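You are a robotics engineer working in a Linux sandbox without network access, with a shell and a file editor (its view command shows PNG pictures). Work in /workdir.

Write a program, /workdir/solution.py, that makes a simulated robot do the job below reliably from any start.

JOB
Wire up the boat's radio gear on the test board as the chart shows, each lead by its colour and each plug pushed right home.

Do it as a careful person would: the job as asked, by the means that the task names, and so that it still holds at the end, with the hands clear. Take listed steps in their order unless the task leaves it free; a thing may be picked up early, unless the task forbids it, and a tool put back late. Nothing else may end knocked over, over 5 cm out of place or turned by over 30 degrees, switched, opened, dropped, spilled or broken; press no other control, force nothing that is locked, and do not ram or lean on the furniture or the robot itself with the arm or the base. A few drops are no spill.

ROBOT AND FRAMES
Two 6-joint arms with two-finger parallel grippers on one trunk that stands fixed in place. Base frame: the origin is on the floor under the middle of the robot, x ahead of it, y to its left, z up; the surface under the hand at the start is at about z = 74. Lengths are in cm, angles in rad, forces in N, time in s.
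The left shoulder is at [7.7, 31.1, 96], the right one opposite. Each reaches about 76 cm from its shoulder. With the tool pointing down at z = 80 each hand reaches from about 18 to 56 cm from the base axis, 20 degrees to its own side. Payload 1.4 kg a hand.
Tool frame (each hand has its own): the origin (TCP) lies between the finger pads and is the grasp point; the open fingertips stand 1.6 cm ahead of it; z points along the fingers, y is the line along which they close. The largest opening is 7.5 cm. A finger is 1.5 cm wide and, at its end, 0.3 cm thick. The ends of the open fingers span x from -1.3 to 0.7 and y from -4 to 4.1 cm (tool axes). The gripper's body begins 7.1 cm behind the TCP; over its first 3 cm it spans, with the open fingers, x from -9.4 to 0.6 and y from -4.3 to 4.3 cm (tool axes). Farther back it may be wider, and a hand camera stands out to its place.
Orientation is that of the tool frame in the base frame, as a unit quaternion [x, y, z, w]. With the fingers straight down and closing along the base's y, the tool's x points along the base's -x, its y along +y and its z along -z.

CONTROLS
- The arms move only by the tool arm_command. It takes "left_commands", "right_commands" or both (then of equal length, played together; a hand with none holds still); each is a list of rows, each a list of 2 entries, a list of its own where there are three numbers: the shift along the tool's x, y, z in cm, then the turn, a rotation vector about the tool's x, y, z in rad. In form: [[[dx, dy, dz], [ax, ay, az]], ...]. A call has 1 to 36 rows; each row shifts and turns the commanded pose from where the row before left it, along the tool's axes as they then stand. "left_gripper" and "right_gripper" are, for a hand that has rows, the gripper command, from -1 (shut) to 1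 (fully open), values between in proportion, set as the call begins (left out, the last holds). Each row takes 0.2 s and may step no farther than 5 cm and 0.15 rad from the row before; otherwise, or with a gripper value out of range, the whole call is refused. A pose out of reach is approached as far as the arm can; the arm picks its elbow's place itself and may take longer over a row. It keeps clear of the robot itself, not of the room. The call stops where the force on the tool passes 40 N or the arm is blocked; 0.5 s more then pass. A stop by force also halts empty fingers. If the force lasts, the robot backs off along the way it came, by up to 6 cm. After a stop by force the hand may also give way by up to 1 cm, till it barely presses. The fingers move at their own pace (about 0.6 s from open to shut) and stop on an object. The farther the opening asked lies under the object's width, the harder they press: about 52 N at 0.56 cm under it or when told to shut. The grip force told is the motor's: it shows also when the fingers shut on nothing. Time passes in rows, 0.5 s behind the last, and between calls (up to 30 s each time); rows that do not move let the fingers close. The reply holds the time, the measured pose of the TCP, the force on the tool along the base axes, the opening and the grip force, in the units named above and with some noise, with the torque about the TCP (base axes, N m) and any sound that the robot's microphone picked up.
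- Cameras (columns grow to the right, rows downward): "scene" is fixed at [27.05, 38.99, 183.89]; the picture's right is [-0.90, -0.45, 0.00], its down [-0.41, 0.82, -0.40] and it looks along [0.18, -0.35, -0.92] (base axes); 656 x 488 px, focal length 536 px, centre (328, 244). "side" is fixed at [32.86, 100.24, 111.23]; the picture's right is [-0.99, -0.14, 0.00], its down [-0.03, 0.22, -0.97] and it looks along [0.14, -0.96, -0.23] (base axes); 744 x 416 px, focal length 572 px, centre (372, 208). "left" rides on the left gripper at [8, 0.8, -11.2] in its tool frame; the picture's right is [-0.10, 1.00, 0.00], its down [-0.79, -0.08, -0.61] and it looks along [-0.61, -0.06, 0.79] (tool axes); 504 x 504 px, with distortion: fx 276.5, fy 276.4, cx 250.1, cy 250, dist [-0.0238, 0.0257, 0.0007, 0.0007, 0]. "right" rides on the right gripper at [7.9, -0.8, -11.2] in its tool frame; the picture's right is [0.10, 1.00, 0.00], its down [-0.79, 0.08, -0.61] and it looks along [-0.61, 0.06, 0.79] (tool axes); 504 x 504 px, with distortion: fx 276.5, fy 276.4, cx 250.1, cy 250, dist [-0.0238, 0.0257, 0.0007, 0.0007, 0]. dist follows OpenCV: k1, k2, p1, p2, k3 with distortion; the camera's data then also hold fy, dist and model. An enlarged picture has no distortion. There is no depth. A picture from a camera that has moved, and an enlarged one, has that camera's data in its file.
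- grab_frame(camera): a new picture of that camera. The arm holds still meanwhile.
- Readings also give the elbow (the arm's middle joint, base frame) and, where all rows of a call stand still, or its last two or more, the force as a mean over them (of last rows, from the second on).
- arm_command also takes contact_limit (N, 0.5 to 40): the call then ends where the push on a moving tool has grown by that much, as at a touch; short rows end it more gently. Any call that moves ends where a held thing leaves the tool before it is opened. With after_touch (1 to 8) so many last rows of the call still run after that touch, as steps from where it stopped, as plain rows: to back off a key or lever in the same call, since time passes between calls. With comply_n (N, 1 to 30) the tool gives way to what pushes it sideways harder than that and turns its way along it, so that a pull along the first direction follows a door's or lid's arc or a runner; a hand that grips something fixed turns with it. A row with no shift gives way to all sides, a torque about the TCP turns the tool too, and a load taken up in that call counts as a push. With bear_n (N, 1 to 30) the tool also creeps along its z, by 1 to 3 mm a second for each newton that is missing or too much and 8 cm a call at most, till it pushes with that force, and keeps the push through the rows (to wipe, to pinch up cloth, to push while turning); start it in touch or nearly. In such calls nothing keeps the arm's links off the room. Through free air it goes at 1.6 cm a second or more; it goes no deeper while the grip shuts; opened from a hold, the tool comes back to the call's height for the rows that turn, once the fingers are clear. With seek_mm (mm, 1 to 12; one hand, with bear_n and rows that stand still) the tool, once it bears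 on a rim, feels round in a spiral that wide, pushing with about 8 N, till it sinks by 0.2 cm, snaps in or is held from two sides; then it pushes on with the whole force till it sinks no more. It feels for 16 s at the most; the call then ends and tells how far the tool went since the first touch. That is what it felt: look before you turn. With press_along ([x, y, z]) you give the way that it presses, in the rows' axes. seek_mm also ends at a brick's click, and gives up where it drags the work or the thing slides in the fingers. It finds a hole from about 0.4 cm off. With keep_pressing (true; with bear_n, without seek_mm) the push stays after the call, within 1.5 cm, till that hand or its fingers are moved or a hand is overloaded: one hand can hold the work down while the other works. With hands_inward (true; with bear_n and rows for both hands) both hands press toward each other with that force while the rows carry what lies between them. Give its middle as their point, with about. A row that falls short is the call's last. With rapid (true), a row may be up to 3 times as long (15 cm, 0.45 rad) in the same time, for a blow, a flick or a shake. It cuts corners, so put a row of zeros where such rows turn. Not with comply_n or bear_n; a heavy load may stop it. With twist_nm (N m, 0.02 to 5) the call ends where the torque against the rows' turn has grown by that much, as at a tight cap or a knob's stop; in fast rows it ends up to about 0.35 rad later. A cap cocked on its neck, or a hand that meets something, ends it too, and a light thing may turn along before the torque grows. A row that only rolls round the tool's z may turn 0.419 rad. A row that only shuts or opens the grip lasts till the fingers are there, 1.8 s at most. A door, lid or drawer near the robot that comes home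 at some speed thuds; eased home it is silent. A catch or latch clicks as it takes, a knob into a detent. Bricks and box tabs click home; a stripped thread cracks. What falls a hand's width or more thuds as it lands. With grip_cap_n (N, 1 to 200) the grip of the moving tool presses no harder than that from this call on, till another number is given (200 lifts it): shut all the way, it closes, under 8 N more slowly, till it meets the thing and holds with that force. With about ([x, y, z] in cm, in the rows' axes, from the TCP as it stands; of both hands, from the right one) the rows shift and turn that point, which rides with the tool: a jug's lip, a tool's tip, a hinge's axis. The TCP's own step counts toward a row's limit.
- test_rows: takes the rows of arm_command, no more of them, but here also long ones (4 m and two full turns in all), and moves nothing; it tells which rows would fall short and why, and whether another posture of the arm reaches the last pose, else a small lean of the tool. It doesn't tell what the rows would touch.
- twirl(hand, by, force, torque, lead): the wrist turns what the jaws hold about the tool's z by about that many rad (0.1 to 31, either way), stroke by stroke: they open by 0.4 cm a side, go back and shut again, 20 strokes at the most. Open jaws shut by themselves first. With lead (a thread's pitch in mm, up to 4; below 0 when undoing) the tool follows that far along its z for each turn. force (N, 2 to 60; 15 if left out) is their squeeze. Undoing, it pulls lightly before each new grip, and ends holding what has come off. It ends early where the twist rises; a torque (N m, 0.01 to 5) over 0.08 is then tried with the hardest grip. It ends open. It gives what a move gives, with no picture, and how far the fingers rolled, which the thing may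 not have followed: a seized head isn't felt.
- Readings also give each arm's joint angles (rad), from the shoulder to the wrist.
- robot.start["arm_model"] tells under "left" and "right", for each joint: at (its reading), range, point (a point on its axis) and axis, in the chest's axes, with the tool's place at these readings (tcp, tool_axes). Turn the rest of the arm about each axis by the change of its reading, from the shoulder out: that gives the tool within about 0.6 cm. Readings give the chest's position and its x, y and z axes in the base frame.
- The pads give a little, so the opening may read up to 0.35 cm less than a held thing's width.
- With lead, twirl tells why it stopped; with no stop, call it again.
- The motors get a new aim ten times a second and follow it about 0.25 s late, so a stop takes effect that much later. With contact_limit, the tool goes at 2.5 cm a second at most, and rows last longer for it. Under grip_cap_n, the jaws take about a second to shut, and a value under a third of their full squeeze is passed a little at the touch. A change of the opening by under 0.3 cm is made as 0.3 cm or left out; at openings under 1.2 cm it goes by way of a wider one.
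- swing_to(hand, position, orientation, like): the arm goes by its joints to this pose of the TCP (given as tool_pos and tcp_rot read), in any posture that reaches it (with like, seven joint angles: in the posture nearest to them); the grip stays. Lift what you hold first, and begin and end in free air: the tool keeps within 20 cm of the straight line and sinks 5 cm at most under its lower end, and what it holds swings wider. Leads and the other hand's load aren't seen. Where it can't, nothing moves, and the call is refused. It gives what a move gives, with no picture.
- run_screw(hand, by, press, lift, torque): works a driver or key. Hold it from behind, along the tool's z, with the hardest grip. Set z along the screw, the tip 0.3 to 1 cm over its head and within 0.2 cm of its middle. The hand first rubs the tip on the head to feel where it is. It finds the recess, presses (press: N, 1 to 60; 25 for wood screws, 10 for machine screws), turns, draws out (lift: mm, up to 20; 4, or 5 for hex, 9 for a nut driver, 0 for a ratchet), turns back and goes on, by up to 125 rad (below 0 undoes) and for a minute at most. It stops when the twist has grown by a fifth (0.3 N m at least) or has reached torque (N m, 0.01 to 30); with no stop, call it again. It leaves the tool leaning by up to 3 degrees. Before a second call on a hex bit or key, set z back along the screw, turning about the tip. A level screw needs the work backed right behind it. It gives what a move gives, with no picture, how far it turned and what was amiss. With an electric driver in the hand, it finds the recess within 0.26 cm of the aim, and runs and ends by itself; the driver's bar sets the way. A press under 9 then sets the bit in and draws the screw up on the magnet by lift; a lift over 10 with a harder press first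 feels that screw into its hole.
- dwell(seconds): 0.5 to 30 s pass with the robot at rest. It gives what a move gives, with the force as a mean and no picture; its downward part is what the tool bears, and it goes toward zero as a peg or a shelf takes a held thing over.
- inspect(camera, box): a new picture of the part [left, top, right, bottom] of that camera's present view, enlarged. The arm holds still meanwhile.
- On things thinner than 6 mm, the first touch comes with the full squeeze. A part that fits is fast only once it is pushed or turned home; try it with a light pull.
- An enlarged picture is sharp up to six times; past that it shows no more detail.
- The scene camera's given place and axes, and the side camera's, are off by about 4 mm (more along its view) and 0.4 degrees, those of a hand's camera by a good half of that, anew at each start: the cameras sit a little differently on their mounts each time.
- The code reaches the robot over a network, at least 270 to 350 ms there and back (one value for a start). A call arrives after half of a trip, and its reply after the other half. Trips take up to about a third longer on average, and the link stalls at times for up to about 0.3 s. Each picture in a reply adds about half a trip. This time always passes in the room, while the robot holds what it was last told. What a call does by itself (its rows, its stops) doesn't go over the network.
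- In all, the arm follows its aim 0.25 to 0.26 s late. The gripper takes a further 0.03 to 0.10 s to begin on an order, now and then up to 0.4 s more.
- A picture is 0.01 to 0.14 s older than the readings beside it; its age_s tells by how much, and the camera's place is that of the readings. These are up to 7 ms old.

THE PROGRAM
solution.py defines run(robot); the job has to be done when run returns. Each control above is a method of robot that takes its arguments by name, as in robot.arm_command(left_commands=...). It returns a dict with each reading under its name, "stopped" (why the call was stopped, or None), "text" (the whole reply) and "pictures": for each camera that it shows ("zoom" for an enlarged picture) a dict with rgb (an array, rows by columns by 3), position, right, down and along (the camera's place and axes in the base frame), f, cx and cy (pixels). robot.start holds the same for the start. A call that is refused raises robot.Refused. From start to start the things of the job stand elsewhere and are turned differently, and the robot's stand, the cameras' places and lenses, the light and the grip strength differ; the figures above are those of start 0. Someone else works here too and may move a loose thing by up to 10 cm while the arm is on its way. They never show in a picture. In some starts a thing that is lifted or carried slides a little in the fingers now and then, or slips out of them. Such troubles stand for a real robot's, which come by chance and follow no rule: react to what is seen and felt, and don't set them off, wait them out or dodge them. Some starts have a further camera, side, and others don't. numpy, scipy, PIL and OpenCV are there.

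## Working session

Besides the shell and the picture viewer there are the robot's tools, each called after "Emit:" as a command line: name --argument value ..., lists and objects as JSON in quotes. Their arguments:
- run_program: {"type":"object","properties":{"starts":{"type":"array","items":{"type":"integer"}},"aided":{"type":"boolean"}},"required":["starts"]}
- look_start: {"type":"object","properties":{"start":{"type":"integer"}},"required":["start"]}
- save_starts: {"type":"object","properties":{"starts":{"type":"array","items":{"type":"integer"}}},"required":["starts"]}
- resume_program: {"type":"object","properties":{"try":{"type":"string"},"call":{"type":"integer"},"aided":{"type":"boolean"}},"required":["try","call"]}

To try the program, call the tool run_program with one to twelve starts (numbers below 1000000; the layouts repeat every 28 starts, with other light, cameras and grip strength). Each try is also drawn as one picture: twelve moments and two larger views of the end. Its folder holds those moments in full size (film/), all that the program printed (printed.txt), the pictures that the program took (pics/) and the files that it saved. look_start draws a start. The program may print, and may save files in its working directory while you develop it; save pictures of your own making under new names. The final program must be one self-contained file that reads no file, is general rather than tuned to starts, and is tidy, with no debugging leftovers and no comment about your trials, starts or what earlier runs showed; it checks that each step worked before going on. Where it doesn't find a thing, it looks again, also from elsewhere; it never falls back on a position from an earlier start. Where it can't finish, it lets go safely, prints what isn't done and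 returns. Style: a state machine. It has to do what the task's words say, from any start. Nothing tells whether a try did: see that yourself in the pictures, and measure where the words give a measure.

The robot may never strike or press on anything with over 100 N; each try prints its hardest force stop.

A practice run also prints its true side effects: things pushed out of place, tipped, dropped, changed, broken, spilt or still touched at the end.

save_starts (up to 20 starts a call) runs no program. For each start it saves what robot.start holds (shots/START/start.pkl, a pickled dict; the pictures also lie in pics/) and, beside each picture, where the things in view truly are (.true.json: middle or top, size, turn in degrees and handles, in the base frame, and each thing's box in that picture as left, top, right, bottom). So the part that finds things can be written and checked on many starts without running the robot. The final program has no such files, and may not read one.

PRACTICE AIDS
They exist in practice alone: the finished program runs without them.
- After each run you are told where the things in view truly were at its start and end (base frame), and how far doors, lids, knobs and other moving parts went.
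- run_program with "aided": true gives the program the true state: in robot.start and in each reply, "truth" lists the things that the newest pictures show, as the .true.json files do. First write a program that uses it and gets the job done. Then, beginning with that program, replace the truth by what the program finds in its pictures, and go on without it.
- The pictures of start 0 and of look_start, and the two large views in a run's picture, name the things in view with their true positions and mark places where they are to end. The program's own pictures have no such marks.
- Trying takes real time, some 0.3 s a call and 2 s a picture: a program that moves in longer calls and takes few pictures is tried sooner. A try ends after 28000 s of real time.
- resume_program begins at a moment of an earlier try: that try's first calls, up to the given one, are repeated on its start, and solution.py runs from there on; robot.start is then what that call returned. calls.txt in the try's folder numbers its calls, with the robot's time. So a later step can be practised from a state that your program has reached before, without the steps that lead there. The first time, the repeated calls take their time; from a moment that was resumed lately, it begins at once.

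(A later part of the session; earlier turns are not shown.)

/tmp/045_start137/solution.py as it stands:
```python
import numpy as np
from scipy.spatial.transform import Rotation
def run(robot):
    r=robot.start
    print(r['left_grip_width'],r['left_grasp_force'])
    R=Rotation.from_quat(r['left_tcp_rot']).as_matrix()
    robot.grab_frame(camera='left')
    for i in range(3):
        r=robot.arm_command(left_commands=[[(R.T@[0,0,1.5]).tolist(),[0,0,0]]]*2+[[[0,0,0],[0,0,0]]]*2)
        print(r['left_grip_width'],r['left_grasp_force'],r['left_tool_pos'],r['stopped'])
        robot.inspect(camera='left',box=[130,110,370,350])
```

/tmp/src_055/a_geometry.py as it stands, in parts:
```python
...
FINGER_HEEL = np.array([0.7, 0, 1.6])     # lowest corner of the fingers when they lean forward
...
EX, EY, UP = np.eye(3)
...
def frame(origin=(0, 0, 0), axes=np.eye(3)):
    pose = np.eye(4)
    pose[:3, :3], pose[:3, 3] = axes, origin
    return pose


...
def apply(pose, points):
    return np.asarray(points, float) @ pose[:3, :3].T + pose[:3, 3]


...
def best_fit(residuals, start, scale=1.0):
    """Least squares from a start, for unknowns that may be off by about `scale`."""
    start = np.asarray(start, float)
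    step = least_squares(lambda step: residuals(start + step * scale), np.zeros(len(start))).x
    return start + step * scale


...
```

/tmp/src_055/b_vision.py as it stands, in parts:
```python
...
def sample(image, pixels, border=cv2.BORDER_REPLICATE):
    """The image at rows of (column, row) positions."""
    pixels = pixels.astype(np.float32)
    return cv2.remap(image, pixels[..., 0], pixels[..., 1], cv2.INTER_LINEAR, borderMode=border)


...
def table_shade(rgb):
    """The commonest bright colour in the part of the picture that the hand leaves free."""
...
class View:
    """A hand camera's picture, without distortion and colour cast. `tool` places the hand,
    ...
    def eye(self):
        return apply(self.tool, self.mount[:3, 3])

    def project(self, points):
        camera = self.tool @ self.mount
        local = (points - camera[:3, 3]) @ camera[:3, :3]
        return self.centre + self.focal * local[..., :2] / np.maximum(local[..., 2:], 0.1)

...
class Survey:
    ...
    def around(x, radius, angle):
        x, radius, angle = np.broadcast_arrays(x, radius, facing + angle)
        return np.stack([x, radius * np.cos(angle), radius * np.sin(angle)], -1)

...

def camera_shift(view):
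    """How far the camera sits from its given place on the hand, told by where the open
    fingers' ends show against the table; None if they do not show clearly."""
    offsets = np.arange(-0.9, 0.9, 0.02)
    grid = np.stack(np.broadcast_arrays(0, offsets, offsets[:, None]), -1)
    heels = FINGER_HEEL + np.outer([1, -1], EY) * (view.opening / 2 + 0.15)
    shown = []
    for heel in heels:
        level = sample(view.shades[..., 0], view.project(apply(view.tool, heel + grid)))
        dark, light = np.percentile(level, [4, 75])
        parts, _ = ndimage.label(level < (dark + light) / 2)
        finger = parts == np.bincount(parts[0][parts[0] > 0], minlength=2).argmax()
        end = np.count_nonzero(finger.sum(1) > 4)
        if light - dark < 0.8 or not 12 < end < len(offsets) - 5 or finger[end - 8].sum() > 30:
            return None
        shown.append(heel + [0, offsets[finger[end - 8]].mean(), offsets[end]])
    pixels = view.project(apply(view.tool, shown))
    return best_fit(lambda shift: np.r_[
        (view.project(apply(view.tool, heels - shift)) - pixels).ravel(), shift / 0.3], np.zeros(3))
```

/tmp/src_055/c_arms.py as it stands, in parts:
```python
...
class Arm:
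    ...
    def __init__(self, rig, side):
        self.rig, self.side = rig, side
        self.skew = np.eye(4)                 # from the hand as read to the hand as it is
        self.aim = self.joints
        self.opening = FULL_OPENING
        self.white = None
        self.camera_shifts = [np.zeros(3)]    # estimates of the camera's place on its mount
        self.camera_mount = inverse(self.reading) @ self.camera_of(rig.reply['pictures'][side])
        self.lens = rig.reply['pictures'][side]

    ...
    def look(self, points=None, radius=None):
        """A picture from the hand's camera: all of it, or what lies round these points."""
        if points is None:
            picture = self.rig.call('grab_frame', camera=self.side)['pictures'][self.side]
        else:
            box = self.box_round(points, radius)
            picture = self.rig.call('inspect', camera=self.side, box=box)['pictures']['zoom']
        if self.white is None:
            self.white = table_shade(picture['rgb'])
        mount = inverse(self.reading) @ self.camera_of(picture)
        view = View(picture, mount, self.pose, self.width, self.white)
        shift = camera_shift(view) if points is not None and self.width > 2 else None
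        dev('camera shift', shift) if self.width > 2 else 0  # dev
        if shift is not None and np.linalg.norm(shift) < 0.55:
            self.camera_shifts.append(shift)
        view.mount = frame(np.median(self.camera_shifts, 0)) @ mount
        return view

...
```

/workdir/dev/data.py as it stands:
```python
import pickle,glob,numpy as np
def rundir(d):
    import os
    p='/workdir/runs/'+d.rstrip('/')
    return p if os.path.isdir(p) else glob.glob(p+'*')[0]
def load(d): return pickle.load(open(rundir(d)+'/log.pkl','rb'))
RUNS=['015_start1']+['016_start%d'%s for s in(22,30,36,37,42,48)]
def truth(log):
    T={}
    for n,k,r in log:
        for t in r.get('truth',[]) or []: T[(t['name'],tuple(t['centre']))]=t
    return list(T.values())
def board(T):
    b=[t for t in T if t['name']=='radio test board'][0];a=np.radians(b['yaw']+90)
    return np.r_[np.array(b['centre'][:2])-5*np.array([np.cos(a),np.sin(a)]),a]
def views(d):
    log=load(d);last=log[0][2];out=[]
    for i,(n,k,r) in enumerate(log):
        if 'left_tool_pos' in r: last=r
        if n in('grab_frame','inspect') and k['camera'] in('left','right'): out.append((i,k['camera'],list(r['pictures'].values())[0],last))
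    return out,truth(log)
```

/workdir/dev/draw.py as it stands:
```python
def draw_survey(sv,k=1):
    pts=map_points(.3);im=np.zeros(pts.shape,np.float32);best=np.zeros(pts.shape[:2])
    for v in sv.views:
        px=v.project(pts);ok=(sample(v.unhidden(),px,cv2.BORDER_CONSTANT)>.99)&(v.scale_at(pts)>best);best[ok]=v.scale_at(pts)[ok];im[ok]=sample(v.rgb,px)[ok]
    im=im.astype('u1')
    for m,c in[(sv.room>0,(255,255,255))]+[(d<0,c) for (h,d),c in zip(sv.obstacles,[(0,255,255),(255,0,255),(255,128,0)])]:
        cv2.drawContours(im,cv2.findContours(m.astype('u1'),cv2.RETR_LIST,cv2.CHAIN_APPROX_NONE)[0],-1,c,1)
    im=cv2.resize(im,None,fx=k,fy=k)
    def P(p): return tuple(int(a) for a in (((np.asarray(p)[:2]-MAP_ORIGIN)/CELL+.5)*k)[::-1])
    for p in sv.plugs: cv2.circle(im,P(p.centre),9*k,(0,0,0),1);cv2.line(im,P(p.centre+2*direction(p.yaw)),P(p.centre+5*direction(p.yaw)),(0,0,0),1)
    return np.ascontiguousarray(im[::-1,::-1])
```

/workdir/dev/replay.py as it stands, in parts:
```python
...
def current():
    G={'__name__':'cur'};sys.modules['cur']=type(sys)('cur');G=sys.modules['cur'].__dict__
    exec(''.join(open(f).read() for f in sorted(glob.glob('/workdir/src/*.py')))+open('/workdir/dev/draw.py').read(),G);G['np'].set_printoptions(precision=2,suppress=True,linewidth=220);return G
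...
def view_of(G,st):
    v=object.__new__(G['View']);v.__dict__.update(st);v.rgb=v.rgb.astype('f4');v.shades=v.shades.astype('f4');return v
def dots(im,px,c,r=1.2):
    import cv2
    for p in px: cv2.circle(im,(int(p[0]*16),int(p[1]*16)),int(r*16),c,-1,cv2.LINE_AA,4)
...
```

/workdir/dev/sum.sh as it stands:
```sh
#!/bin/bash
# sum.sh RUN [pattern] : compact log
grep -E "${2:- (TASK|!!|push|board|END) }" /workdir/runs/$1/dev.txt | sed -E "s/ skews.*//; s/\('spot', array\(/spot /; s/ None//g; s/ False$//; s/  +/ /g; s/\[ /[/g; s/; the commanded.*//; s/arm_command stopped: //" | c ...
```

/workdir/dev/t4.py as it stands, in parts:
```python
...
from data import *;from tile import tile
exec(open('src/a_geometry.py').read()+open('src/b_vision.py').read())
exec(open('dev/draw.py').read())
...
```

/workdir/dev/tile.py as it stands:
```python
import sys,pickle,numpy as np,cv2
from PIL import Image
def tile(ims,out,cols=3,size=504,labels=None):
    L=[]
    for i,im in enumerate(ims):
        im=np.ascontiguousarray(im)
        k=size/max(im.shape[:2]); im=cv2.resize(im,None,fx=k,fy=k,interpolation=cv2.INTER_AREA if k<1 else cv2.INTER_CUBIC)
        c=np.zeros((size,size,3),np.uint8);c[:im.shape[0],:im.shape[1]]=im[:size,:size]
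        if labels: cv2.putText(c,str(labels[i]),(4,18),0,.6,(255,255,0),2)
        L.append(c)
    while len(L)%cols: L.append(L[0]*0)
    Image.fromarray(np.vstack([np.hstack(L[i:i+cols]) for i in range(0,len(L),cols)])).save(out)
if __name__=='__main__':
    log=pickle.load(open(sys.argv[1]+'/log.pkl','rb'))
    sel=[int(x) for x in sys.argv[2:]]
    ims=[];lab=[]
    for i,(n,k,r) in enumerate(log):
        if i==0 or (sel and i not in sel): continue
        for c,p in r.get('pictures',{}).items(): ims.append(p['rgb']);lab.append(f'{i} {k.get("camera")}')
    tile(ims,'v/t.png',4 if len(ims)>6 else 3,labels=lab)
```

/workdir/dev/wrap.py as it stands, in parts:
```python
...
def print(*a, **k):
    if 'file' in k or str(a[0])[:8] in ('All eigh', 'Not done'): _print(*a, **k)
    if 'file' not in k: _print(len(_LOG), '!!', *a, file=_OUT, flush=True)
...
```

```bash
cd /workdir && cat > /tmp/cs3.py <<'E'
import sys,pickle,glob,os;sys.path.insert(0,'/workdir/dev')
from replay import *
G=current();np=G['np'];globals().update({k:G[k] for k in 'frame inverse Rotation View Arm table_shade sample apply FINGER_HEEL EY ndimage cv2 best_fit camera_shift'.split()})
H=pickle.load(open('/tmp/hov.pkl','rb'))
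def new(view,dbg=None):
    step=0.02
    ys,zs=np.arange(-1.4,1.4,step),np.arange(-2.6,2.2,step)
    grid=np.stack(np.broadcast_arrays(0,ys,zs[:,None]),-1)
    heels = FINGER_HEEL + np.outer([1, -1], EY) * (view.opening / 2 + 0.15)
    shown=[];sc=[]
    for heel in heels:
        level=sample(view.shades[...,0],view.project(apply(view.tool,heel+grid)))
        means=ndimage.uniform_filter(level,(15,11),mode='nearest')
        def at(dz,dy): return ndimage.shift(means,(-dz,-dy),order=0,mode='nearest')
        inner=np.maximum(at(-8,0),at(-22,0))
        score=np.min([at(8,0),at(-8,16),at(-8,-16)],0)-inner+0.5*(at(8,0)-at(-8,0))
        r,c=np.unravel_index(score.argmax(),score.shape);sc.append(score.max())
        shown.append(heel+grid[r,c])
        if dbg is not None:
            im=np.clip(sample(view.rgb,view.project(apply(view.tool,heel+grid)))*1.5,0,255).astype('u1');cv2.circle(im,(int(c),int(r)),2,(0,255,0),-1);dbg.append(im)
    pixels = view.project(apply(view.tool, shown))
    f=lambda shift: np.r_[(view.project(apply(view.tool, heels - shift)) - pixels).ravel(), shift / 0.3]
    s=best_fit(f, np.zeros(3))
    return s,min(sc),np.linalg.norm(f(s)[:4]),np.array(shown)-heels
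res={}
for run,recs in H.items():
    for i,s,j,p,mount,w in recs:
        p=dict(p,rgb=cv2.imdecode(j,1));v=View(p,mount,np.eye(4),w,table_shade(p['rgb']))
        res.setdefault((run,s),[]).append((i,camera_shift(v),*new(v)))
pickle.dump(res,open('/tmp/csres.pkl','wb'))
E
time python /tmp/cs3.py; cat > /tmp/cs4.py <<'E'
import pickle,numpy as np
np.set_printoptions(precision=2,suppress=True,linewidth=200)
res=pickle.load(open('/tmp/csres.pkl','rb'))
D=[];S=[];never=0;M=[]
for k,v in res.items():
    good=[r for r in v if r[3]>0.8]
    old=[r[1] for r in v if r[1] is not None and np.linalg.norm(r[1])<.55]
    if not old: never+=1
    med=np.median([r[5].mean(0) for r in good],0) if good else None
    if not old or not good: print(k,len(v),len(old),len(good),med)
    if med is None: continue
    M.append(np.r_[med,np.median([r[2] for r in good],0)])
    for r in v:
        S.append((r[3],r[4],*abs(r[5]-med).max(0)[1:]))
        if r[1] is not None and r[3]>.8: D.append(r[2]-r[1])
S=np.array(S);D=np.array(D);M=np.array(M);print('never',never,len(res));print('new-old',np.median(D,0),D.std(0));print('tips',M.mean(0),M.std(0),abs(M).max(0))
for lo,hi in((-9,0),(0,.2),(.2,.4),(.4,.6),(.6,.8),(.8,1),(1,1.5),(1.5,9)):
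    m=(S[:,0]>lo)&(S[:,0]<=hi);print(lo,hi,m.sum(),'bad',((S[m,2]>.2)|(S[m,3]>.3)).sum(),np.median(S[m],0) if m.any() else '')
E
python /tmp/cs4.py
```

```text
('041_start45', 'left') 1 0 1 [ 0.   -0.23 -0.22]
('041_start47', 'left') 1 0 0 None
('044_start148', 'left') 7 0 6 [ 0.    0.06 -0.55]
('044_start149', 'left') 5 0 5 [ 0.    0.04 -0.6 ]
('047_start159', 'right') 10 0 7 [ 0.   -0.14 -0.86]
('047_start161', 'right') 9 0 5 [ 0.    0.18 -0.56]
('051_start200', 'left') 4 0 3 [ 0.    0.24 -0.67]
('051_start209', 'left') 5 0 4 [ 0.   -0.01 -0.54]
('054_start231', 'right') 7 0 6 [ 0.   -0.01 -0.62]
('055_start265', 'left') 5 0 4 [ 0.    0.14 -0.69]
('055_start273', 'left') 5 0 4 [ 0.   -0.04 -0.71]
('055_start275', 'left') 4 0 3 [ 0.    0.12 -0.67]
('055_start279', 'left') 7 0 6 [ 0.    0.24 -0.57]
('055_start389', 'right') 20 0 16 [ 0.   -0.04 -0.95]
never 14 124
new-old [0.   0.   0.05] [0.54 0.18 0.89]
tips [ 0.    0.   -0.22  0.09 -0.    0.07] [0.   0.14 0.29 0.19 0.14 0.23] [0.   0.35 0.95 0.93 0.36 1.33]
-9 0 0 bad 0 
0 0.2 1 bad 1 [ 0.14 14.06  0.94  0.69]
0.2 0.4 22 bad 19 [ 0.36 12.3   0.66  0.94]
0.4 0.6 51 bad 34 [ 0.52 10.05  0.65  0.38]
0.6 0.8 88 bad 35 [0.68 0.76 0.12 0.16]
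0.8 1 67 bad 30 [0.9  1.04 0.13 0.16]
1 1.5 160 bad 42 [1.27 0.63 0.11 0.08]
1.5 9 424 bad 34 [1.99 0.41 0.09 0.06]
real	0m39.932s
user	0m35.349s
sys	0m3.917s
```

```bash
cd /workdir && cat > /tmp/cs3.py <<'E'
import sys,pickle,glob,os;sys.path.insert(0,'/workdir/dev')
from replay import *
G=current();np=G['np'];globals().update({k:G[k] for k in 'frame inverse Rotation View Arm table_shade sample apply FINGER_HEEL EY ndimage cv2 best_fit camera_shift'.split()})
H=pickle.load(open('/tmp/hov.pkl','rb'))
def new(view,dbg=None):
    grid = np.moveaxis(np.mgrid[:1, -50:50, -100:70][:, 0], 0, -1) * 0.02
    heels = FINGER_HEEL + np.outer([1, -1], EY) * (view.opening / 2 + 0.15)
    scores=[]
    for heel in heels:
        level=sample(view.shades[...,0],view.project(apply(view.tool,heel+grid)))
        means=np.pad(ndimage.uniform_filter(level,(11,15),mode='nearest'),30,'edge')
        def at(y,z): return means[30+y:y-30,30+z:z-30]
        finger=np.maximum(at(0,-8),at(0,-24))
        scores.append(np.min([at(0,8),at(17,-8),at(-17,-8)],0)-finger+(at(0,8)-at(0,-8)))
    both=np.array([np.minimum(np.roll(scores[0],-d,0),np.roll(scores[1],d,0))+0.3*(np.roll(scores[0],-d,0)+np.roll(scores[1],d,0)) for d in range(-8,9)])
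    d,r,c=np.unravel_index(both.argmax(),both.shape);d-=8
    shown=[];sc=[]
    for k,(heel,s) in enumerate(zip(heels,scores)):
        rr=(r+d*(1-2*k))%100
        w=s[max(0,rr-4):rr+5,max(0,c-4):c+5];a,b=np.unravel_index(w.argmax(),w.shape);a+=max(0,rr-4);b+=max(0,c-4)
        shown.append(heel+grid[a,b]);sc.append(s[a,b])
        if dbg is not None:
            im=np.clip(sample(view.rgb,view.project(apply(view.tool,heel+grid)))*1.5,0,255).astype('u1');cv2.circle(im,(int(b),int(a)),2,(0,255,0),-1);dbg.append(im)
    pixels = view.project(apply(view.tool, shown))
    f=lambda shift: np.r_[(view.project(apply(view.tool, heels - shift)) - pixels).ravel(), shift / 0.3]
    s=best_fit(f, np.zeros(3))
    return s,min(sc),np.linalg.norm(f(s)[:4]),np.array(shown)-heels
def view(rec):
    i,s,j,p,mount,w=rec
    p=dict(p,rgb=cv2.imdecode(j,1));return View(p,mount,np.eye(4),w,table_shade(p['rgb']))
if __name__=='__main__':
  res={}
  for run,recs in H.items():
    for rec in recs:
        v=view(rec)
        res.setdefault((run,rec[1]),[]).append((rec[0],camera_shift(v),*new(v)))
  pickle.dump(res,open('/tmp/csres.pkl','wb'))
E
python /tmp/cs3.py; python /tmp/cs4.py | tail -11
```

```text
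never 14 124
new-old [-0.    0.    0.05] [0.46 0.16 0.78]
tips [ 0.    0.01 -0.21  0.09 -0.01  0.07] [0.   0.14 0.29 0.18 0.14 0.2 ] [0.   0.38 0.96 0.53 0.36 0.78]
-9 0 0 bad 0 
0 0.2 13 bad 9 [0.09 2.12 0.27 0.17]
0.2 0.4 20 bad 9 [0.33 1.72 0.19 0.15]
0.4 0.6 43 bad 20 [0.52 1.37 0.19 0.13]
0.6 0.8 40 bad 14 [0.72 1.04 0.14 0.11]
0.8 1 66 bad 7 [0.89 0.69 0.09 0.1 ]
1 1.5 100 bad 12 [1.25 0.67 0.11 0.09]
1.5 9 531 bad 33 [2.51 0.41 0.08 0.05]
```

```bash
cd /workdir && cat > /tmp/cs5.py <<'E'
import sys;sys.path.insert(0,'/tmp')
from cs3 import *
res=pickle.load(open('/tmp/csres.pkl','rb'))
ims=[];lab=[];E=[];O=[]
for k,v in res.items():
    good=[r for r in v if r[3]>0.8]
    if len(good)<3: continue
    med=np.median([r[5] for r in good],0);ms=np.median([r[2] for r in good],0)
    for r in good:
        e=abs(r[5]-med).max(0);E.append(r[2]-ms)
        if r[1] is not None and np.linalg.norm(r[1])<.55: O.append(r[1]-ms)
        if (e[1]>.12 or e[2]>.22) and len(ims)<24:
            rec=[x for x in H[k[0]] if x[0]==r[0]][0];d=[];new(view(rec),d);ims.append(np.vstack(d));lab.append('%s %d %.1f'%(k[0][-3:],r[0],r[3]));print(k,r[0],round(r[3],2),round(r[4],2),(r[5]-med)[:,1:].ravel(),r[1])
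E=np.array(E);O=np.array(O);print(len(E),np.percentile(abs(E),[50,90,98],0));print(len(O),np.median(O,0),np.percentile(abs(O),[50,90,98],0))
tile(ims,'/workdir/v/t.png',6,size=240,labels=lab)
E
python /tmp/cs5.py
```

```text
('044_start141', 'right') 278 1.26 1.45 [0.14 0.09 0.1  0.03] [ 0.15 -0.03 -0.05]
('044_start141', 'right') 302 1.39 0.39 [0.16 0.09 0.12 0.09] None
('044_start141', 'right') 372 2.78 0.34 [0.18 0.07 0.14 0.07] [ 0.12 -0.08  0.02]
('044_start142', 'right') 249 2.73 0.48 [ 0.16 -0.01  0.18 -0.03] [ 0.27 -0.32 -0.21]
('044_start142', 'right') 380 2.81 0.41 [0.12 0.03 0.12 0.01] [ 0.23 -0.26 -0.19]
('044_start142', 'left') 104 3.19 0.46 [-0.14 -0.18 -0.08 -0.16] None
('044_start143', 'right') 10 0.94 0.77 [0.13 0.16 0.06 0.14] None
('044_start143', 'right') 36 1.48 1.98 [-0.03  0.06 -0.26  0.1 ] None
('044_start144', 'right') 367 1.13 0.72 [ 0.06 -0.05  0.16 -0.03] [-0.28 -0.22 -0.25]
('044_start144', 'left') 402 2.03 0.74 [ 0.12 -0.02  0.13 -0.04] [-0.22 -0.07  0.38]
('044_start145', 'right') 351 1.91 0.69 [-0.16 -0.02 -0.14 -0.01] [-1.37 -0.06  2.38]
('044_start145', 'left') 104 3.19 0.4 [ 0.03  0.24 -0.03  0.26] [-0.13  0.23  0.13]
('044_start145', 'left') 137 2.72 0.71 [0.13 0.04 0.11 0.04] [-0.03  0.13  0.16]
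('044_start147', 'right') 355 1.63 4.11 [-0.58  0.12 -0.04 -0.02] None
('044_start148', 'right') 34 2.84 0.4 [0.08 0.   0.12 0.  ] [-0.2  -0.17  0.11]
('044_start148', 'right') 285 2.85 0.36 [ 0.08 -0.08  0.12 -0.08] [ 0.03 -0.13 -0.21]
('044_start148', 'left') 74 3.36 0.43 [-0.12 -0.14 -0.04 -0.18] None
('044_start148', 'left') 108 2.92 0.28 [-0.14 -0.02 -0.08 -0.04] None
('044_start148', 'left') 237 1.65 0.14 [0.06 0.26 0.04 0.24] None
('044_start149', 'right') 178 3.09 0.53 [ 0.06 -0.18  0.12 -0.16] [ 0.3  -0.21 -0.13]
('044_start149', 'right') 292 0.84 3.19 [ 0.    0.   -0.38 -0.16] None
('044_start149', 'left') 308 0.94 1.46 [-0.43 -0.37 -0.7  -0.43] [-0.2  -0.7   0.07]
('044_start150', 'right') 32 2.73 0.34 [-0.13 -0.09 -0.03 -0.05] [ 0.03 -0.01  0.09]
('044_start150', 'right') 254 1.51 2.94 [ 0.23  0.13 -0.01  0.03] [-1.09 -0.2   1.65]
692 [[0.04 0.04 0.04]
 [0.15 0.12 0.14]
 [0.57 0.2  1.09]]
377 [ 0.   -0.   -0.04] [[0.04 0.04 0.05]
 [0.1  0.11 0.11]
 [0.17 0.16 0.18]]
```

View /workdir/v/t.png

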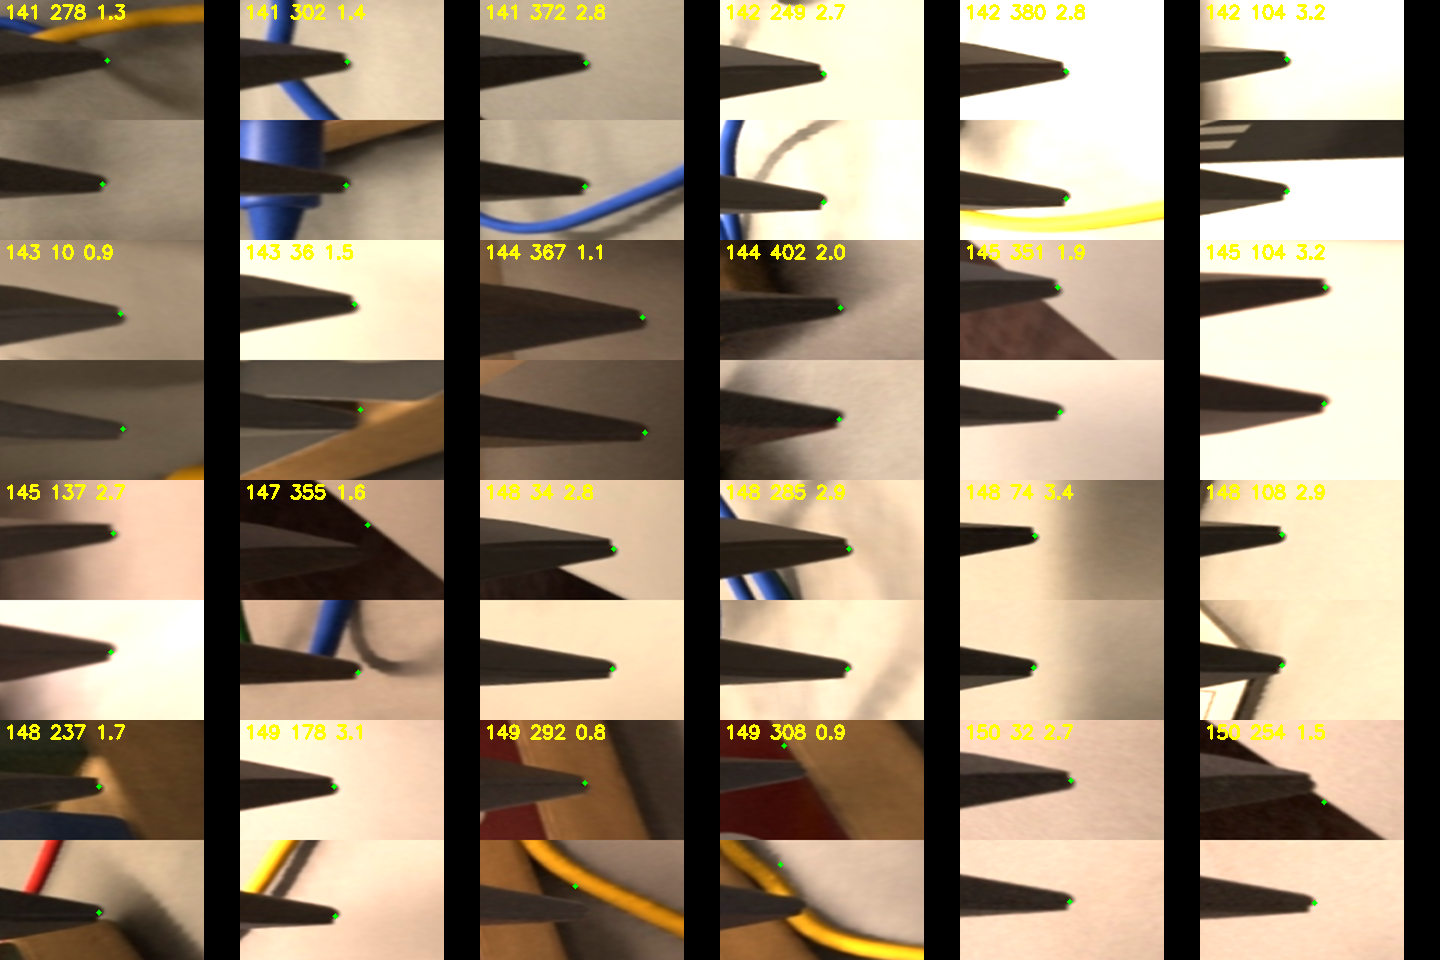

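```bash
cd /workdir && python - <<'E'
p='src/b_vision.py';s=open(p).read()
i=s.index('def camera_shift(view):')
s=s[:i]+'''def camera_shift(view):
    """How far the camera sits from its given place on the hand, told by where the open
    fingers' dark ends show; None if they do not show clearly."""
    grid = np.moveaxis(np.mgrid[:1, -50:50, -100:70][:, 0], 0, -1) * 0.02
    heels = FINGER_HEEL + np.outer([1, -1], EY) * (view.opening / 2 + 0.15)

    def likeness(heel):
        pixels = [view.project(apply(view.tool, heel + grid + [0, y, z])) for y, z in
                  ((0, -0.48), (0, -0.16), (0, 0.16), (0.34, -0.16), (-0.34, -0.16))]
        finger, end, *around = [ndimage.uniform_filter(sample(view.shades[..., 0], part), (11, 15))
                                for part in pixels]
        return np.min(around, 0) - np.maximum(finger, end) + around[0] - end

    first, second = map(likeness, heels)
    gaps = np.arange(-12, 13)
    pairs = np.array([[first, np.roll(second, gap, 0)] for gap in gaps])
    scores = pairs.min(1) + pairs.mean(1)
    gap, row, column = np.unravel_index(scores.argmax(), scores.shape)
    if pairs[gap, :, row, column].min() < 1.0 or abs(gaps[gap]) > 9:
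        return None
    shown = heels + grid[row, column] - np.outer([0, 0.02 * gaps[gap]], EY)
    pixels = view.project(apply(view.tool, shown))
    return best_fit(lambda shift: np.r_[
        (view.project(apply(view.tool, heels - shift)) - pixels).ravel(), shift / 0.3], np.zeros(3))


'''
open(p,'w').write(s)
E
cat > /tmp/cs6.py <<'E'
import sys;sys.path.insert(0,'/tmp')
from cs3 import *
import time
res=pickle.load(open('/tmp/csres.pkl','rb'))
E=[];N=0;first=[];D=[];A=[];t0=time.time()
for run,recs in H.items():
  for side in('left','right'):
    rs=[r for r in recs if r[1]==side];v=[camera_shift(view(r)) for r in rs];g=[x for x in v if x is not None];N+=len(v)
    if len(v)>2: first.append(next((i for i,x in enumerate(v) if x is not None),99))
    for x,o in zip(v,res.get((run,side),[])):
        if x is not None and o[1] is not None and np.linalg.norm(o[1])<.55: D.append(x-o[1])
    if len(g)>=3:
        m=np.median(g,0);A.append(m)
        for r,x in zip(rs,v):
            if x is not None:
                E.append(x-m)
                if np.linalg.norm(x-m)>.35: print(run,side,r[0],x,m)
E=np.array(E);print(len(E),N,np.percentile(abs(E),[50,90,98,100],0),np.bincount(first)[:6],max(first),np.median(D,0),np.mean(A,0),np.std(A,0),np.linalg.norm(A,axis=1).max(),(time.time()-t0)/N)
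E
python /tmp/cs6.py
```

```text
044_start143 right 36 [-0.31  0.05  0.59] [-0.02 -0.06  0.29]
044_start146 right 365 [ 0.02 -0.05 -0.28] [-0.19 -0.07  0.04]
047_start164 right 347 [-0.19  0.12  0.06] [-0.04  0.02 -0.34]
051_start209 right 353 [ 0.16 -0.24 -0.07] [-0.06 -0.1   0.2 ]
054_start235 right 374 [ 0.25 -0.12 -0.44] [ 0.12 -0.07 -0.04]
055_start264 right 308 [-0.23 -0.03  0.63] [-0.06  0.05  0.26]
055_start265 right 229 [ 0.33 -0.29 -0.47] [ 0.   -0.13  0.07]
565 814 [[0.04 0.04 0.03]
 [0.12 0.11 0.12]
 [0.16 0.16 0.23]
 [0.32 0.21 0.54]] [66 37 11  2  1  0] 99 [-0.    0.    0.04] [ 0.07 -0.01  0.09] [0.16 0.14 0.19] 0.8329143595179652 0.05533105120319114
```

```bash
cd /workdir && python - <<'E'
p='src/c_arms.py';s=open(p).read()
s=s.replace("self.camera_shifts = [np.zeros(3)]    # estimates","self.camera_shifts = []               # estimates")
s=s.replace('''        if shift is not None and np.linalg.norm(shift) < 0.55:
            self.camera_shifts.append(shift)
        view.mount = frame(np.median(self.camera_shifts, 0)) @ mount
''','''        if shift is not None:
            self.camera_shifts.append(shift)
        if self.camera_shifts:
            view.mount = frame(np.median(self.camera_shifts, 0)) @ mount
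''')
open(p,'w').write(s)
p='src/b_vision.py';s=open(p).read()
s=s.replace(".min() < 1.0 or abs(gaps[gap]) > 9",".min() < 0.9 or abs(gaps[gap]) > 9")
open(p,'w').write(s)
E
cat > /tmp/hf1.py <<'E'
import sys,pickle;sys.path.insert(0,'/workdir/dev')
from replay import *
G=current();np=G['np'];frame=G['frame']
R=pickle.load(open('/tmp/hc_%s.pkl'%sys.argv[1],'rb'))
sh={1:[],-1:[]}
for rec in R:
    if rec[1]=='camera_shift':
        v=view_of(G,rec[2]);s=G['camera_shift'](v)
        if s is not None: sh[int(np.sign(v.mount[1,3]))].append(s)
print({k:(len(v),np.median(v,0)) for k,v in sh.items()})
ims=[];lab=[]
for rec in R:
    if rec[1]!='fit_plug': continue
    n,name,st,a,k,r0=rec
    if st['mount'][1,3]>0: continue
    v=view_of(G,st);v.mount=frame(np.median(sh[-1],0))@v.mount
    r=G['fit_plug'](v,*a,**k)
    best=max([G['fit_plug'](v,*a[:3],a[3]+[dx,0,dz,0,0],**k) for dx in(0,-.5,.5) for dz in (0,-.3,.3)],key=lambda f:f[1])
    print(n,a[0],'old',r0[0],'%.2f'%r0[1],'cal',r[0],'%.2f'%r[1],'multi',best[0],'%.2f'%best[1])
    im=np.clip(v.rgb*1.5,0,255).astype('u1');dots(im,G['plug_outline'](v,best[0])[1],(0,255,255),2);ims.append(im);lab.append(str(n))
tile(ims[4:16],'/workdir/v/t.png',4,size=340,labels=lab[4:16])
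E
python /tmp/hf1.py 055_start389
```

```text
{1: (6, array([ 0.31,  0.  , -0.15])), -1: (16, array([ 0.07, -0.  ,  0.83]))}
156 blue old [ 0.91 -0.05  0.32 -0.04  0.1 ] 0.57 cal [ 0.2  -0.1   0.03 -0.02  0.01] 0.48 multi [ 0.21 -0.1   0.02 -0.03  0.01] 0.51
159 blue old [ 0.68  0.02  0.28 -0.03  0.1 ] 0.67 cal [ 0.04 -0.04 -0.04 -0.01  0.01] 0.57 multi [ 0.04 -0.04 -0.04 -0.01  0.01] 0.64
164 blue old [ 0.74  0.02  0.27 -0.03  0.1 ] 0.60 cal [-0.02 -0.04 -0.01 -0.02  0.01] 0.50 multi [ 0.61 -0.1   0.17  0.06 -0.27] 0.68
166 blue old [ 0.74  0.02  0.27 -0.03  0.1 ] 0.52 cal [-0.03 -0.04 -0.01 -0.02  0.01] 0.50 multi [-0.04 -0.04 -0.01 -0.02  0.01] 0.56
169 blue old [ 0.7  -0.05  0.29 -0.03  0.1 ] 0.67 cal [ 0.1  -0.11 -0.04 -0.02  0.01] 0.67 multi [ 0.05 -0.1  -0.03 -0.02  0.01] 0.67
285 yellow old [ 0.44 -0.08  0.08  0.01 -0.13] 0.21 cal [ 0.46  0.03  0.14 -0.    0.05] 0.57 multi [ 0.46  0.03  0.14 -0.    0.05] 0.57
310 yellow old [ 0.5  -0.03  0.1  -0.03 -0.2 ] 0.27 cal [ 0.26  0.01  0.09 -0.02  0.  ] 0.69 multi [ 0.26  0.01  0.09 -0.02  0.  ] 0.69
335 yellow old [-0.22  0.08 -0.06  0.03 -0.06] 0.07 cal [ 0.37  0.02  0.14 -0.    0.03] 0.62 multi [ 0.37  0.02  0.14 -0.    0.03] 0.64
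417 red old [-0.01 -0.06 -0.03  0.02  0.01] 0.02 cal [ 0.37 -0.04  0.1   0.01  0.01] 0.48 multi [ 0.37 -0.04  0.1   0.01  0.01] 0.48
441 red old [ 0.15 -0.03  0.    0.06 -0.23] 0.27 cal [ 0.31 -0.13  0.12 -0.01  0.07] 0.57 multi [ 0.33 -0.13  0.11 -0.02  0.07] 0.62
467 red old [-0.34  0.06 -0.05 -0.02  0.03] 0.05 cal [ 0.47 -0.05  0.12  0.01 -0.01] 0.45 multi [ 0.46 -0.04  0.11  0.   -0.  ] 0.50
491 yellow old [ 0.59  0.03  0.18 -0.   -0.07] 0.33 cal [ 0.05 -0.02  0.07 -0.    0.05] 0.69 multi [ 0.05 -0.02  0.07 -0.    0.05] 0.69
515 yellow old [-0.11  0.09  0.    0.02  0.03] 0.17 cal [ 0.45  0.05  0.11  0.   -0.05] 0.40 multi [ 0.47  0.04  0.12 -0.   -0.04] 0.44
539 yellow old [ 0.37 -0.05  0.    0.04 -0.22] 0.60 cal [ 0.34 -0.16  0.08  0.01  0.05] 0.69 multi [ 0.34 -0.16  0.08  0.01  0.05] 0.69
564 yellow old [-0.29  0.08 -0.08  0.   -0.12] 0.22 cal [ 0.29 -0.19  0.07 -0.01  0.07] 0.71 multi [ 0.29 -0.19  0.07 -0.01  0.07] 0.74
589 red old [ 0.49 -0.04  0.16  0.02 -0.13] 0.04 cal [ 0.24 -0.01  0.06 -0.01  0.01] 0.64 multi [ 0.24 -0.01  0.06 -0.01  0.01] 0.64
617 red old [ 0.37 -0.11  0.05  0.03 -0.03] 0.05 cal [ 0.39 -0.    0.11 -0.   -0.  ] 0.50 multi [ 0.4  -0.    0.11 -0.   -0.  ] 0.55
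641 red old [-0.08 -0.07 -0.06  0.03 -0.06] 0.05 cal [ 0.33 -0.    0.09  0.03 -0.02] 0.47 multi [ 0.26  0.04  0.1  -0.01 -0.01] 0.50
666 red old [ 0.73 -0.01  0.17  0.02 -0.08] 0.40 cal [ 0.24 -0.11  0.04 -0.01  0.05] 0.69 multi [ 0.22 -0.11  0.04 -0.01  0.05] 0.71
669 red old [ 0.95  0.1   0.35 -0.02  0.15] 0.67 cal [ 0.22 -0.03  0.09  0.05  0.02] 0.43 multi [ 0.94 -0.01  0.27  0.04 -0.27] 0.74
674 red old [ 0.9   0.04  0.32 -0.02  0.15] 0.67 cal [ 0.92  0.03  0.28 -0.01 -0.2 ] 0.04 multi [ 0.13 -0.02  0.05 -0.01  0.04] 0.55
676 red old [ 0.84  0.05  0.35 -0.02  0.14] 0.71 cal [ 0.17 -0.02  0.03 -0.01  0.04] 0.67 multi [ 0.81 -0.06  0.26  0.04 -0.27] 0.68
737 yellow old [ 0.3  -0.05  0.11  0.06 -0.32] 0.52 cal [ 0.32 -0.17  0.05 -0.01  0.06] 0.69 multi [ 0.32 -0.17  0.05 -0.01  0.06] 0.69
```

View /workdir/v/t.png

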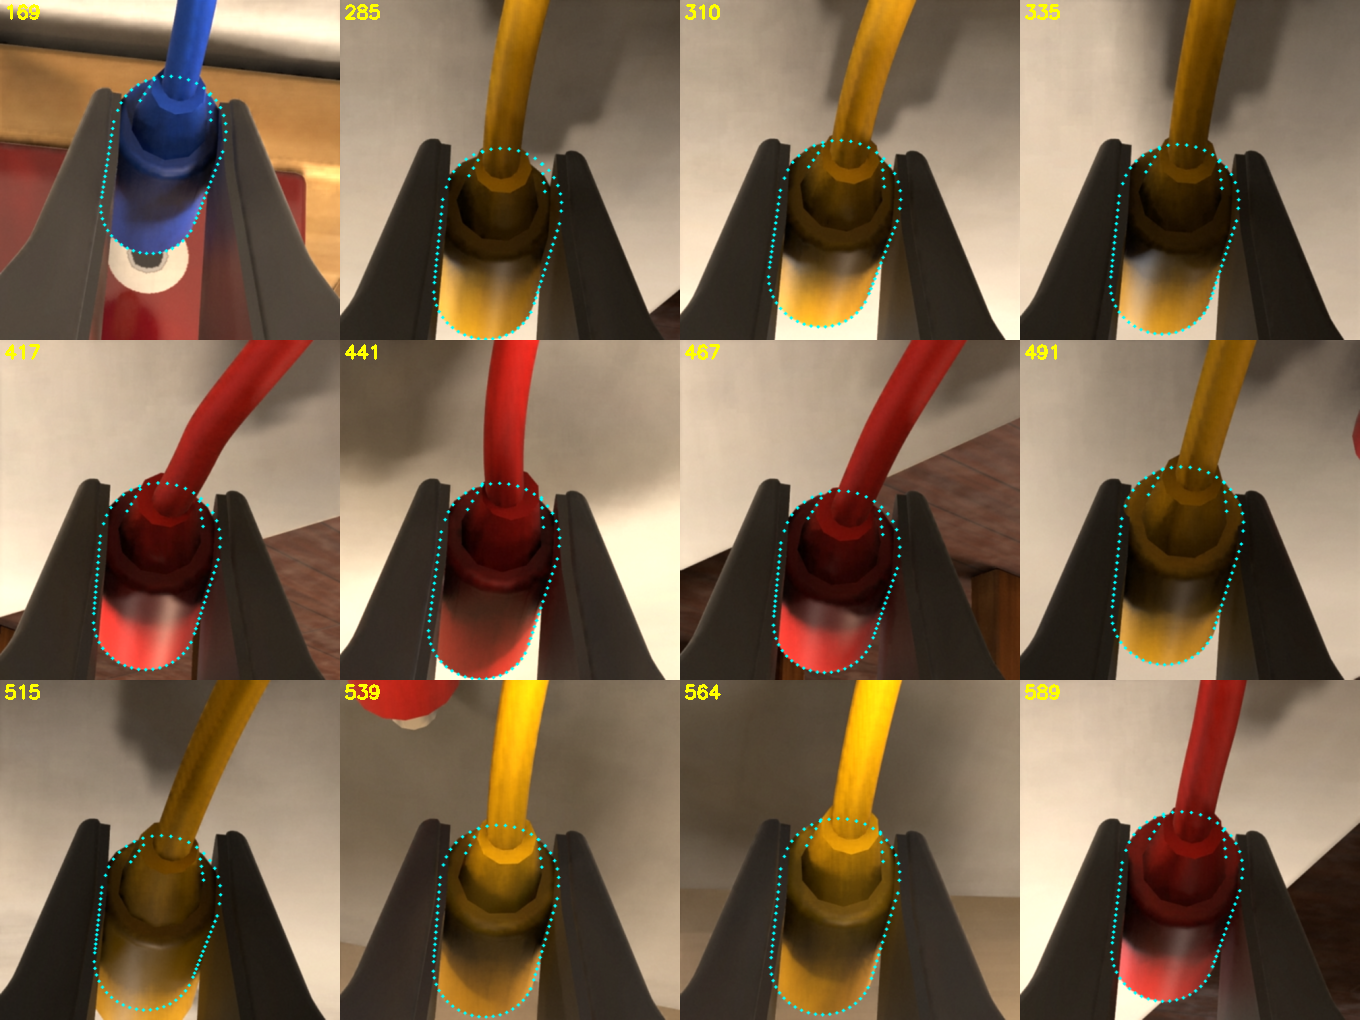

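```bash
cd /workdir
for r in 055_start279 055_start274; do echo $r; W=135 bash dev/sum.sh $r ' (TASK|!!|END|STOPPED|heard) '; done; grep -h ' seat ' runs/055_start265/dev.txt runs/055_start260/dev.txt | tr '\n' ';'
```

```text
055_start279
5 TASK yellow [-13.8 -21. ] -90.00 right [20. 0. 12.] False 3.20 cost 2.92 socket spot [-10.2, -41.4]), -84) ()
30 TASK blue [-14.4 8.8] 96.00 right [35. 0. 0.] False 3.20 cost 0.54 socket 5.80 ()
85 !! line_up: the plug sits badly in the fingers
88 TASK blue [-6.19 4.94] 1.00 right [35. 0. 0.] False 3.20 cost 0 socket spot [-8.8, 11.8]), 96) ()
106 TASK blue [-9.8 11. ] -138.00 left [35. 0. 24.] False 3.20 cost 1.60 socket 12.00 ()
132 heard snap
141 TASK green [-19.6 25.2] -174.00 left [10. 0. 0.] True 3.20 cost 4.60 socket spot [-20. , -3.6]), -120) [[-3.0, 30.0, 26.0], [-28.0,
176 TASK green [-7.8 30.2] 66.00 left [35. 0. 0.] False 3.20 cost 0.05 socket 23.20 ()
205 !! push_home: the board gives way
208 TASK green [-6.22 24.08] -1.00 left [35. 0. 0.] False 3.20 cost 0 socket spot [-6. , 28.6]), 60) ()
223 TASK green [-6.2 27.8] 54.00 left [35. 0. 0.] False 3.20 cost 1.00 socket 23.20 ()
255 STOPPED arm_command stopped in row 20 (left hand): the arm was blocked
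271 STOPPED arm_command stopped in row 20 (left hand): the arm was blocked
285 STOPPED arm_command stopped in row 20 (left hand): the arm was blocked
287 STOPPED arm_command stopped in row 14 (left hand): the arm was blocked
301 STOPPED arm_command stopped in row 20 (left hand): the arm was blocked
303 STOPPED arm_command stopped in row 13 (left hand): the arm was blocked
319 STOPPED arm_command stopped in row 20 (left hand): the arm was blocked
320 !! push_home: the board gives way
323 TASK green [-5.85 24.05] -2.00 left [35. 0. 0.] False 3.20 cost 0 socket spot [-6. , 28.6]), 60) ()
338 TASK green [-23. -4.6] -84.00 left [35. 0. 0.] False 3.20 cost 1.26 socket 17.00 ()
361 heard snap
370 TASK green [-5.6 28. ] -18.00 left [35. 7. 0.] False 3.20 cost 2.37 socket 23.20 ()
395 heard snap
404 TASK blue [-6.6 -11.6] -108.00 left [35. 7. 12.] False 3.20 cost 0.90 socket 5.80 ()
430 heard snap
439 TASK yellow [-9.6 -2.2] 72.00 right [35. 0. 0.] False 3.20 cost 0.39 socket 0.80 ()
465 heard snap
474 TASK yellow [-10.4 -33. ] -78.00 right [35. 0. 0.] False 3.20 cost 0.06 socket -22.65 ()
506 heard snap
515 TASK red [-14.8 -30.4] -174.00 right [10. 0. 0.] True 3.20 cost 4.43 socket spot [-21.4, -6.4]), 120) [[-3.0, -34.0, 26.0], [-26.0,
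548 TASK red [-20.6 -5.8] 114.00 right [35. 0. 0.] False 3.20 cost 0.33 socket -4.20 ()
571 heard snap
580 TASK red [-12. -31.2] -72.00 right [35. 0. 0.] False 3.20 cost 0.19 socket -13.05 ()
616 heard snap
629 !! All eight plugs are home.
629 END real 1926
055_start274
5 TASK yellow [-14. -25.8] -78.00 right [20. 0. 0.] False 3.20 cost 1.08 socket spot [-6. , -41.4]), -72) ()
29 TASK blue [-10.8 16.6] 96.00 right [35. 0. 0.] False 3.20 cost 1.00 socket 5.80 ()
69 heard snap
78 TASK green [-15. 22.2] -168.00 left [20. 0. 0.] True 3.20 cost 5.63 socket spot [-8.8, -2.2]), -180) [[-3.0, 30.0, 26.0], [-28.0, 30
112 TASK green [-7.8 -3.4] -132.00 left [35. 7. 24.] False 3.20 cost 6.42 socket 17.00 ()
122 !! take: the fingers have not got it alone (opening 0.0 cm)
129 TASK green [-7.8 -3.8] -126.00 right [20. 0. 0.] True 3.20 cost 8.35 socket spot [-17.2, 6.2]), -120) ()
150 TASK green [-17.4 4.8] -150.00 left [35. 0. 24.] False 3.20 cost 6.04 socket 17.00 ()
161 !! take: the plug does not show between the fingers
162 TASK green [-16.82 4.89] -126.00 left [35. 0. 0.] False 3.20 cost 0 socket spot [-15.8, 7.6]), -120) ()
174 TASK blue [-4.4 -19.2] -48.00 right [35. 0. 0.] False 3.20 cost 4.97 socket spot [-8.8, -13.4]), -72) ()
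195 TASK blue [-7. -14.] -42.00 left [42. 0. 0.] False 3.20 cost 0.61 socket 12.00 ()
227 heard snap
236 TASK yellow [-16.4 -2.6] 108.00 right [35. 0. 0.] False 3.20 cost 0.32 socket 0.80 ()
263 heard snap
272 TASK yellow [-7.8 -32.2] -66.00 right [35. 0. 0.] False 3.20 cost 0.02 socket -22.65 ()
296 heard snap
305 TASK red [-4.2 -29.4] -168.00 right [20. 0. 0.] True 3.20 cost 5.46 socket spot [-17.2, 0.6]), 132) [[-3.0, -30.0, 26.0], [-27.0, -
337 TASK red [-3.2 -32.2] -54.00 right [35. 0. 0.] False 3.20 cost 3.27 socket -13.05 ()
359 heard snap
368 TASK red [-15.4 3. ] 66.00 right [35. 0. 0.] False 3.20 cost 0.25 socket -4.20 ()
395 heard snap
404 TASK green [-18.6 5.8] -150.00 left [35. 0. 24.] False 3.20 cost 6.35 socket 17.00 ()
430 heard snap
439 TASK green [0.4 30.6] 84.00 left [20. -7. 0.] False 3.20 cost 6.56 socket spot [-18.6, 27.2]), 72) ()
465 TASK green [-17.8 28. ] 138.00 left [20. 0. 0.] True 3.20 cost 6.76 socket spot [-17.2, -2.2]), -132) ()
492 TASK green [-15.6 0. ] -120.00 left [35. 0. 0.] False 3.20 cost 1.49 socket 23.20 ()
519 heard snap
532 !! All eight plugs are home.
532 END real 1351
396 seat 12.00 0.82 0.08;396 seat 23.20 0.79 0.18;396 seat 17.00 0.79 0.09;396 seat 5.80 0.83 0.37;396 seat 0.80 0.88 0.17;396 seat -22.65 0.91 0.20;396 seat -4.20 0.87 0.15;396 seat -13.05 0.80 0.04;453 seat 5.80 0.87 0.06;453 seat 23.20 0.82 0.23;453 seat 17.00 0.83 0.10;453 seat 12.00 0.89 0.02;453 seat 0.80 0.88 0.12;453 seat -22.65 0.92 0.20;453 seat -4.20 0.70 0.26;453 seat -13.05 0.78 0.10;
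```

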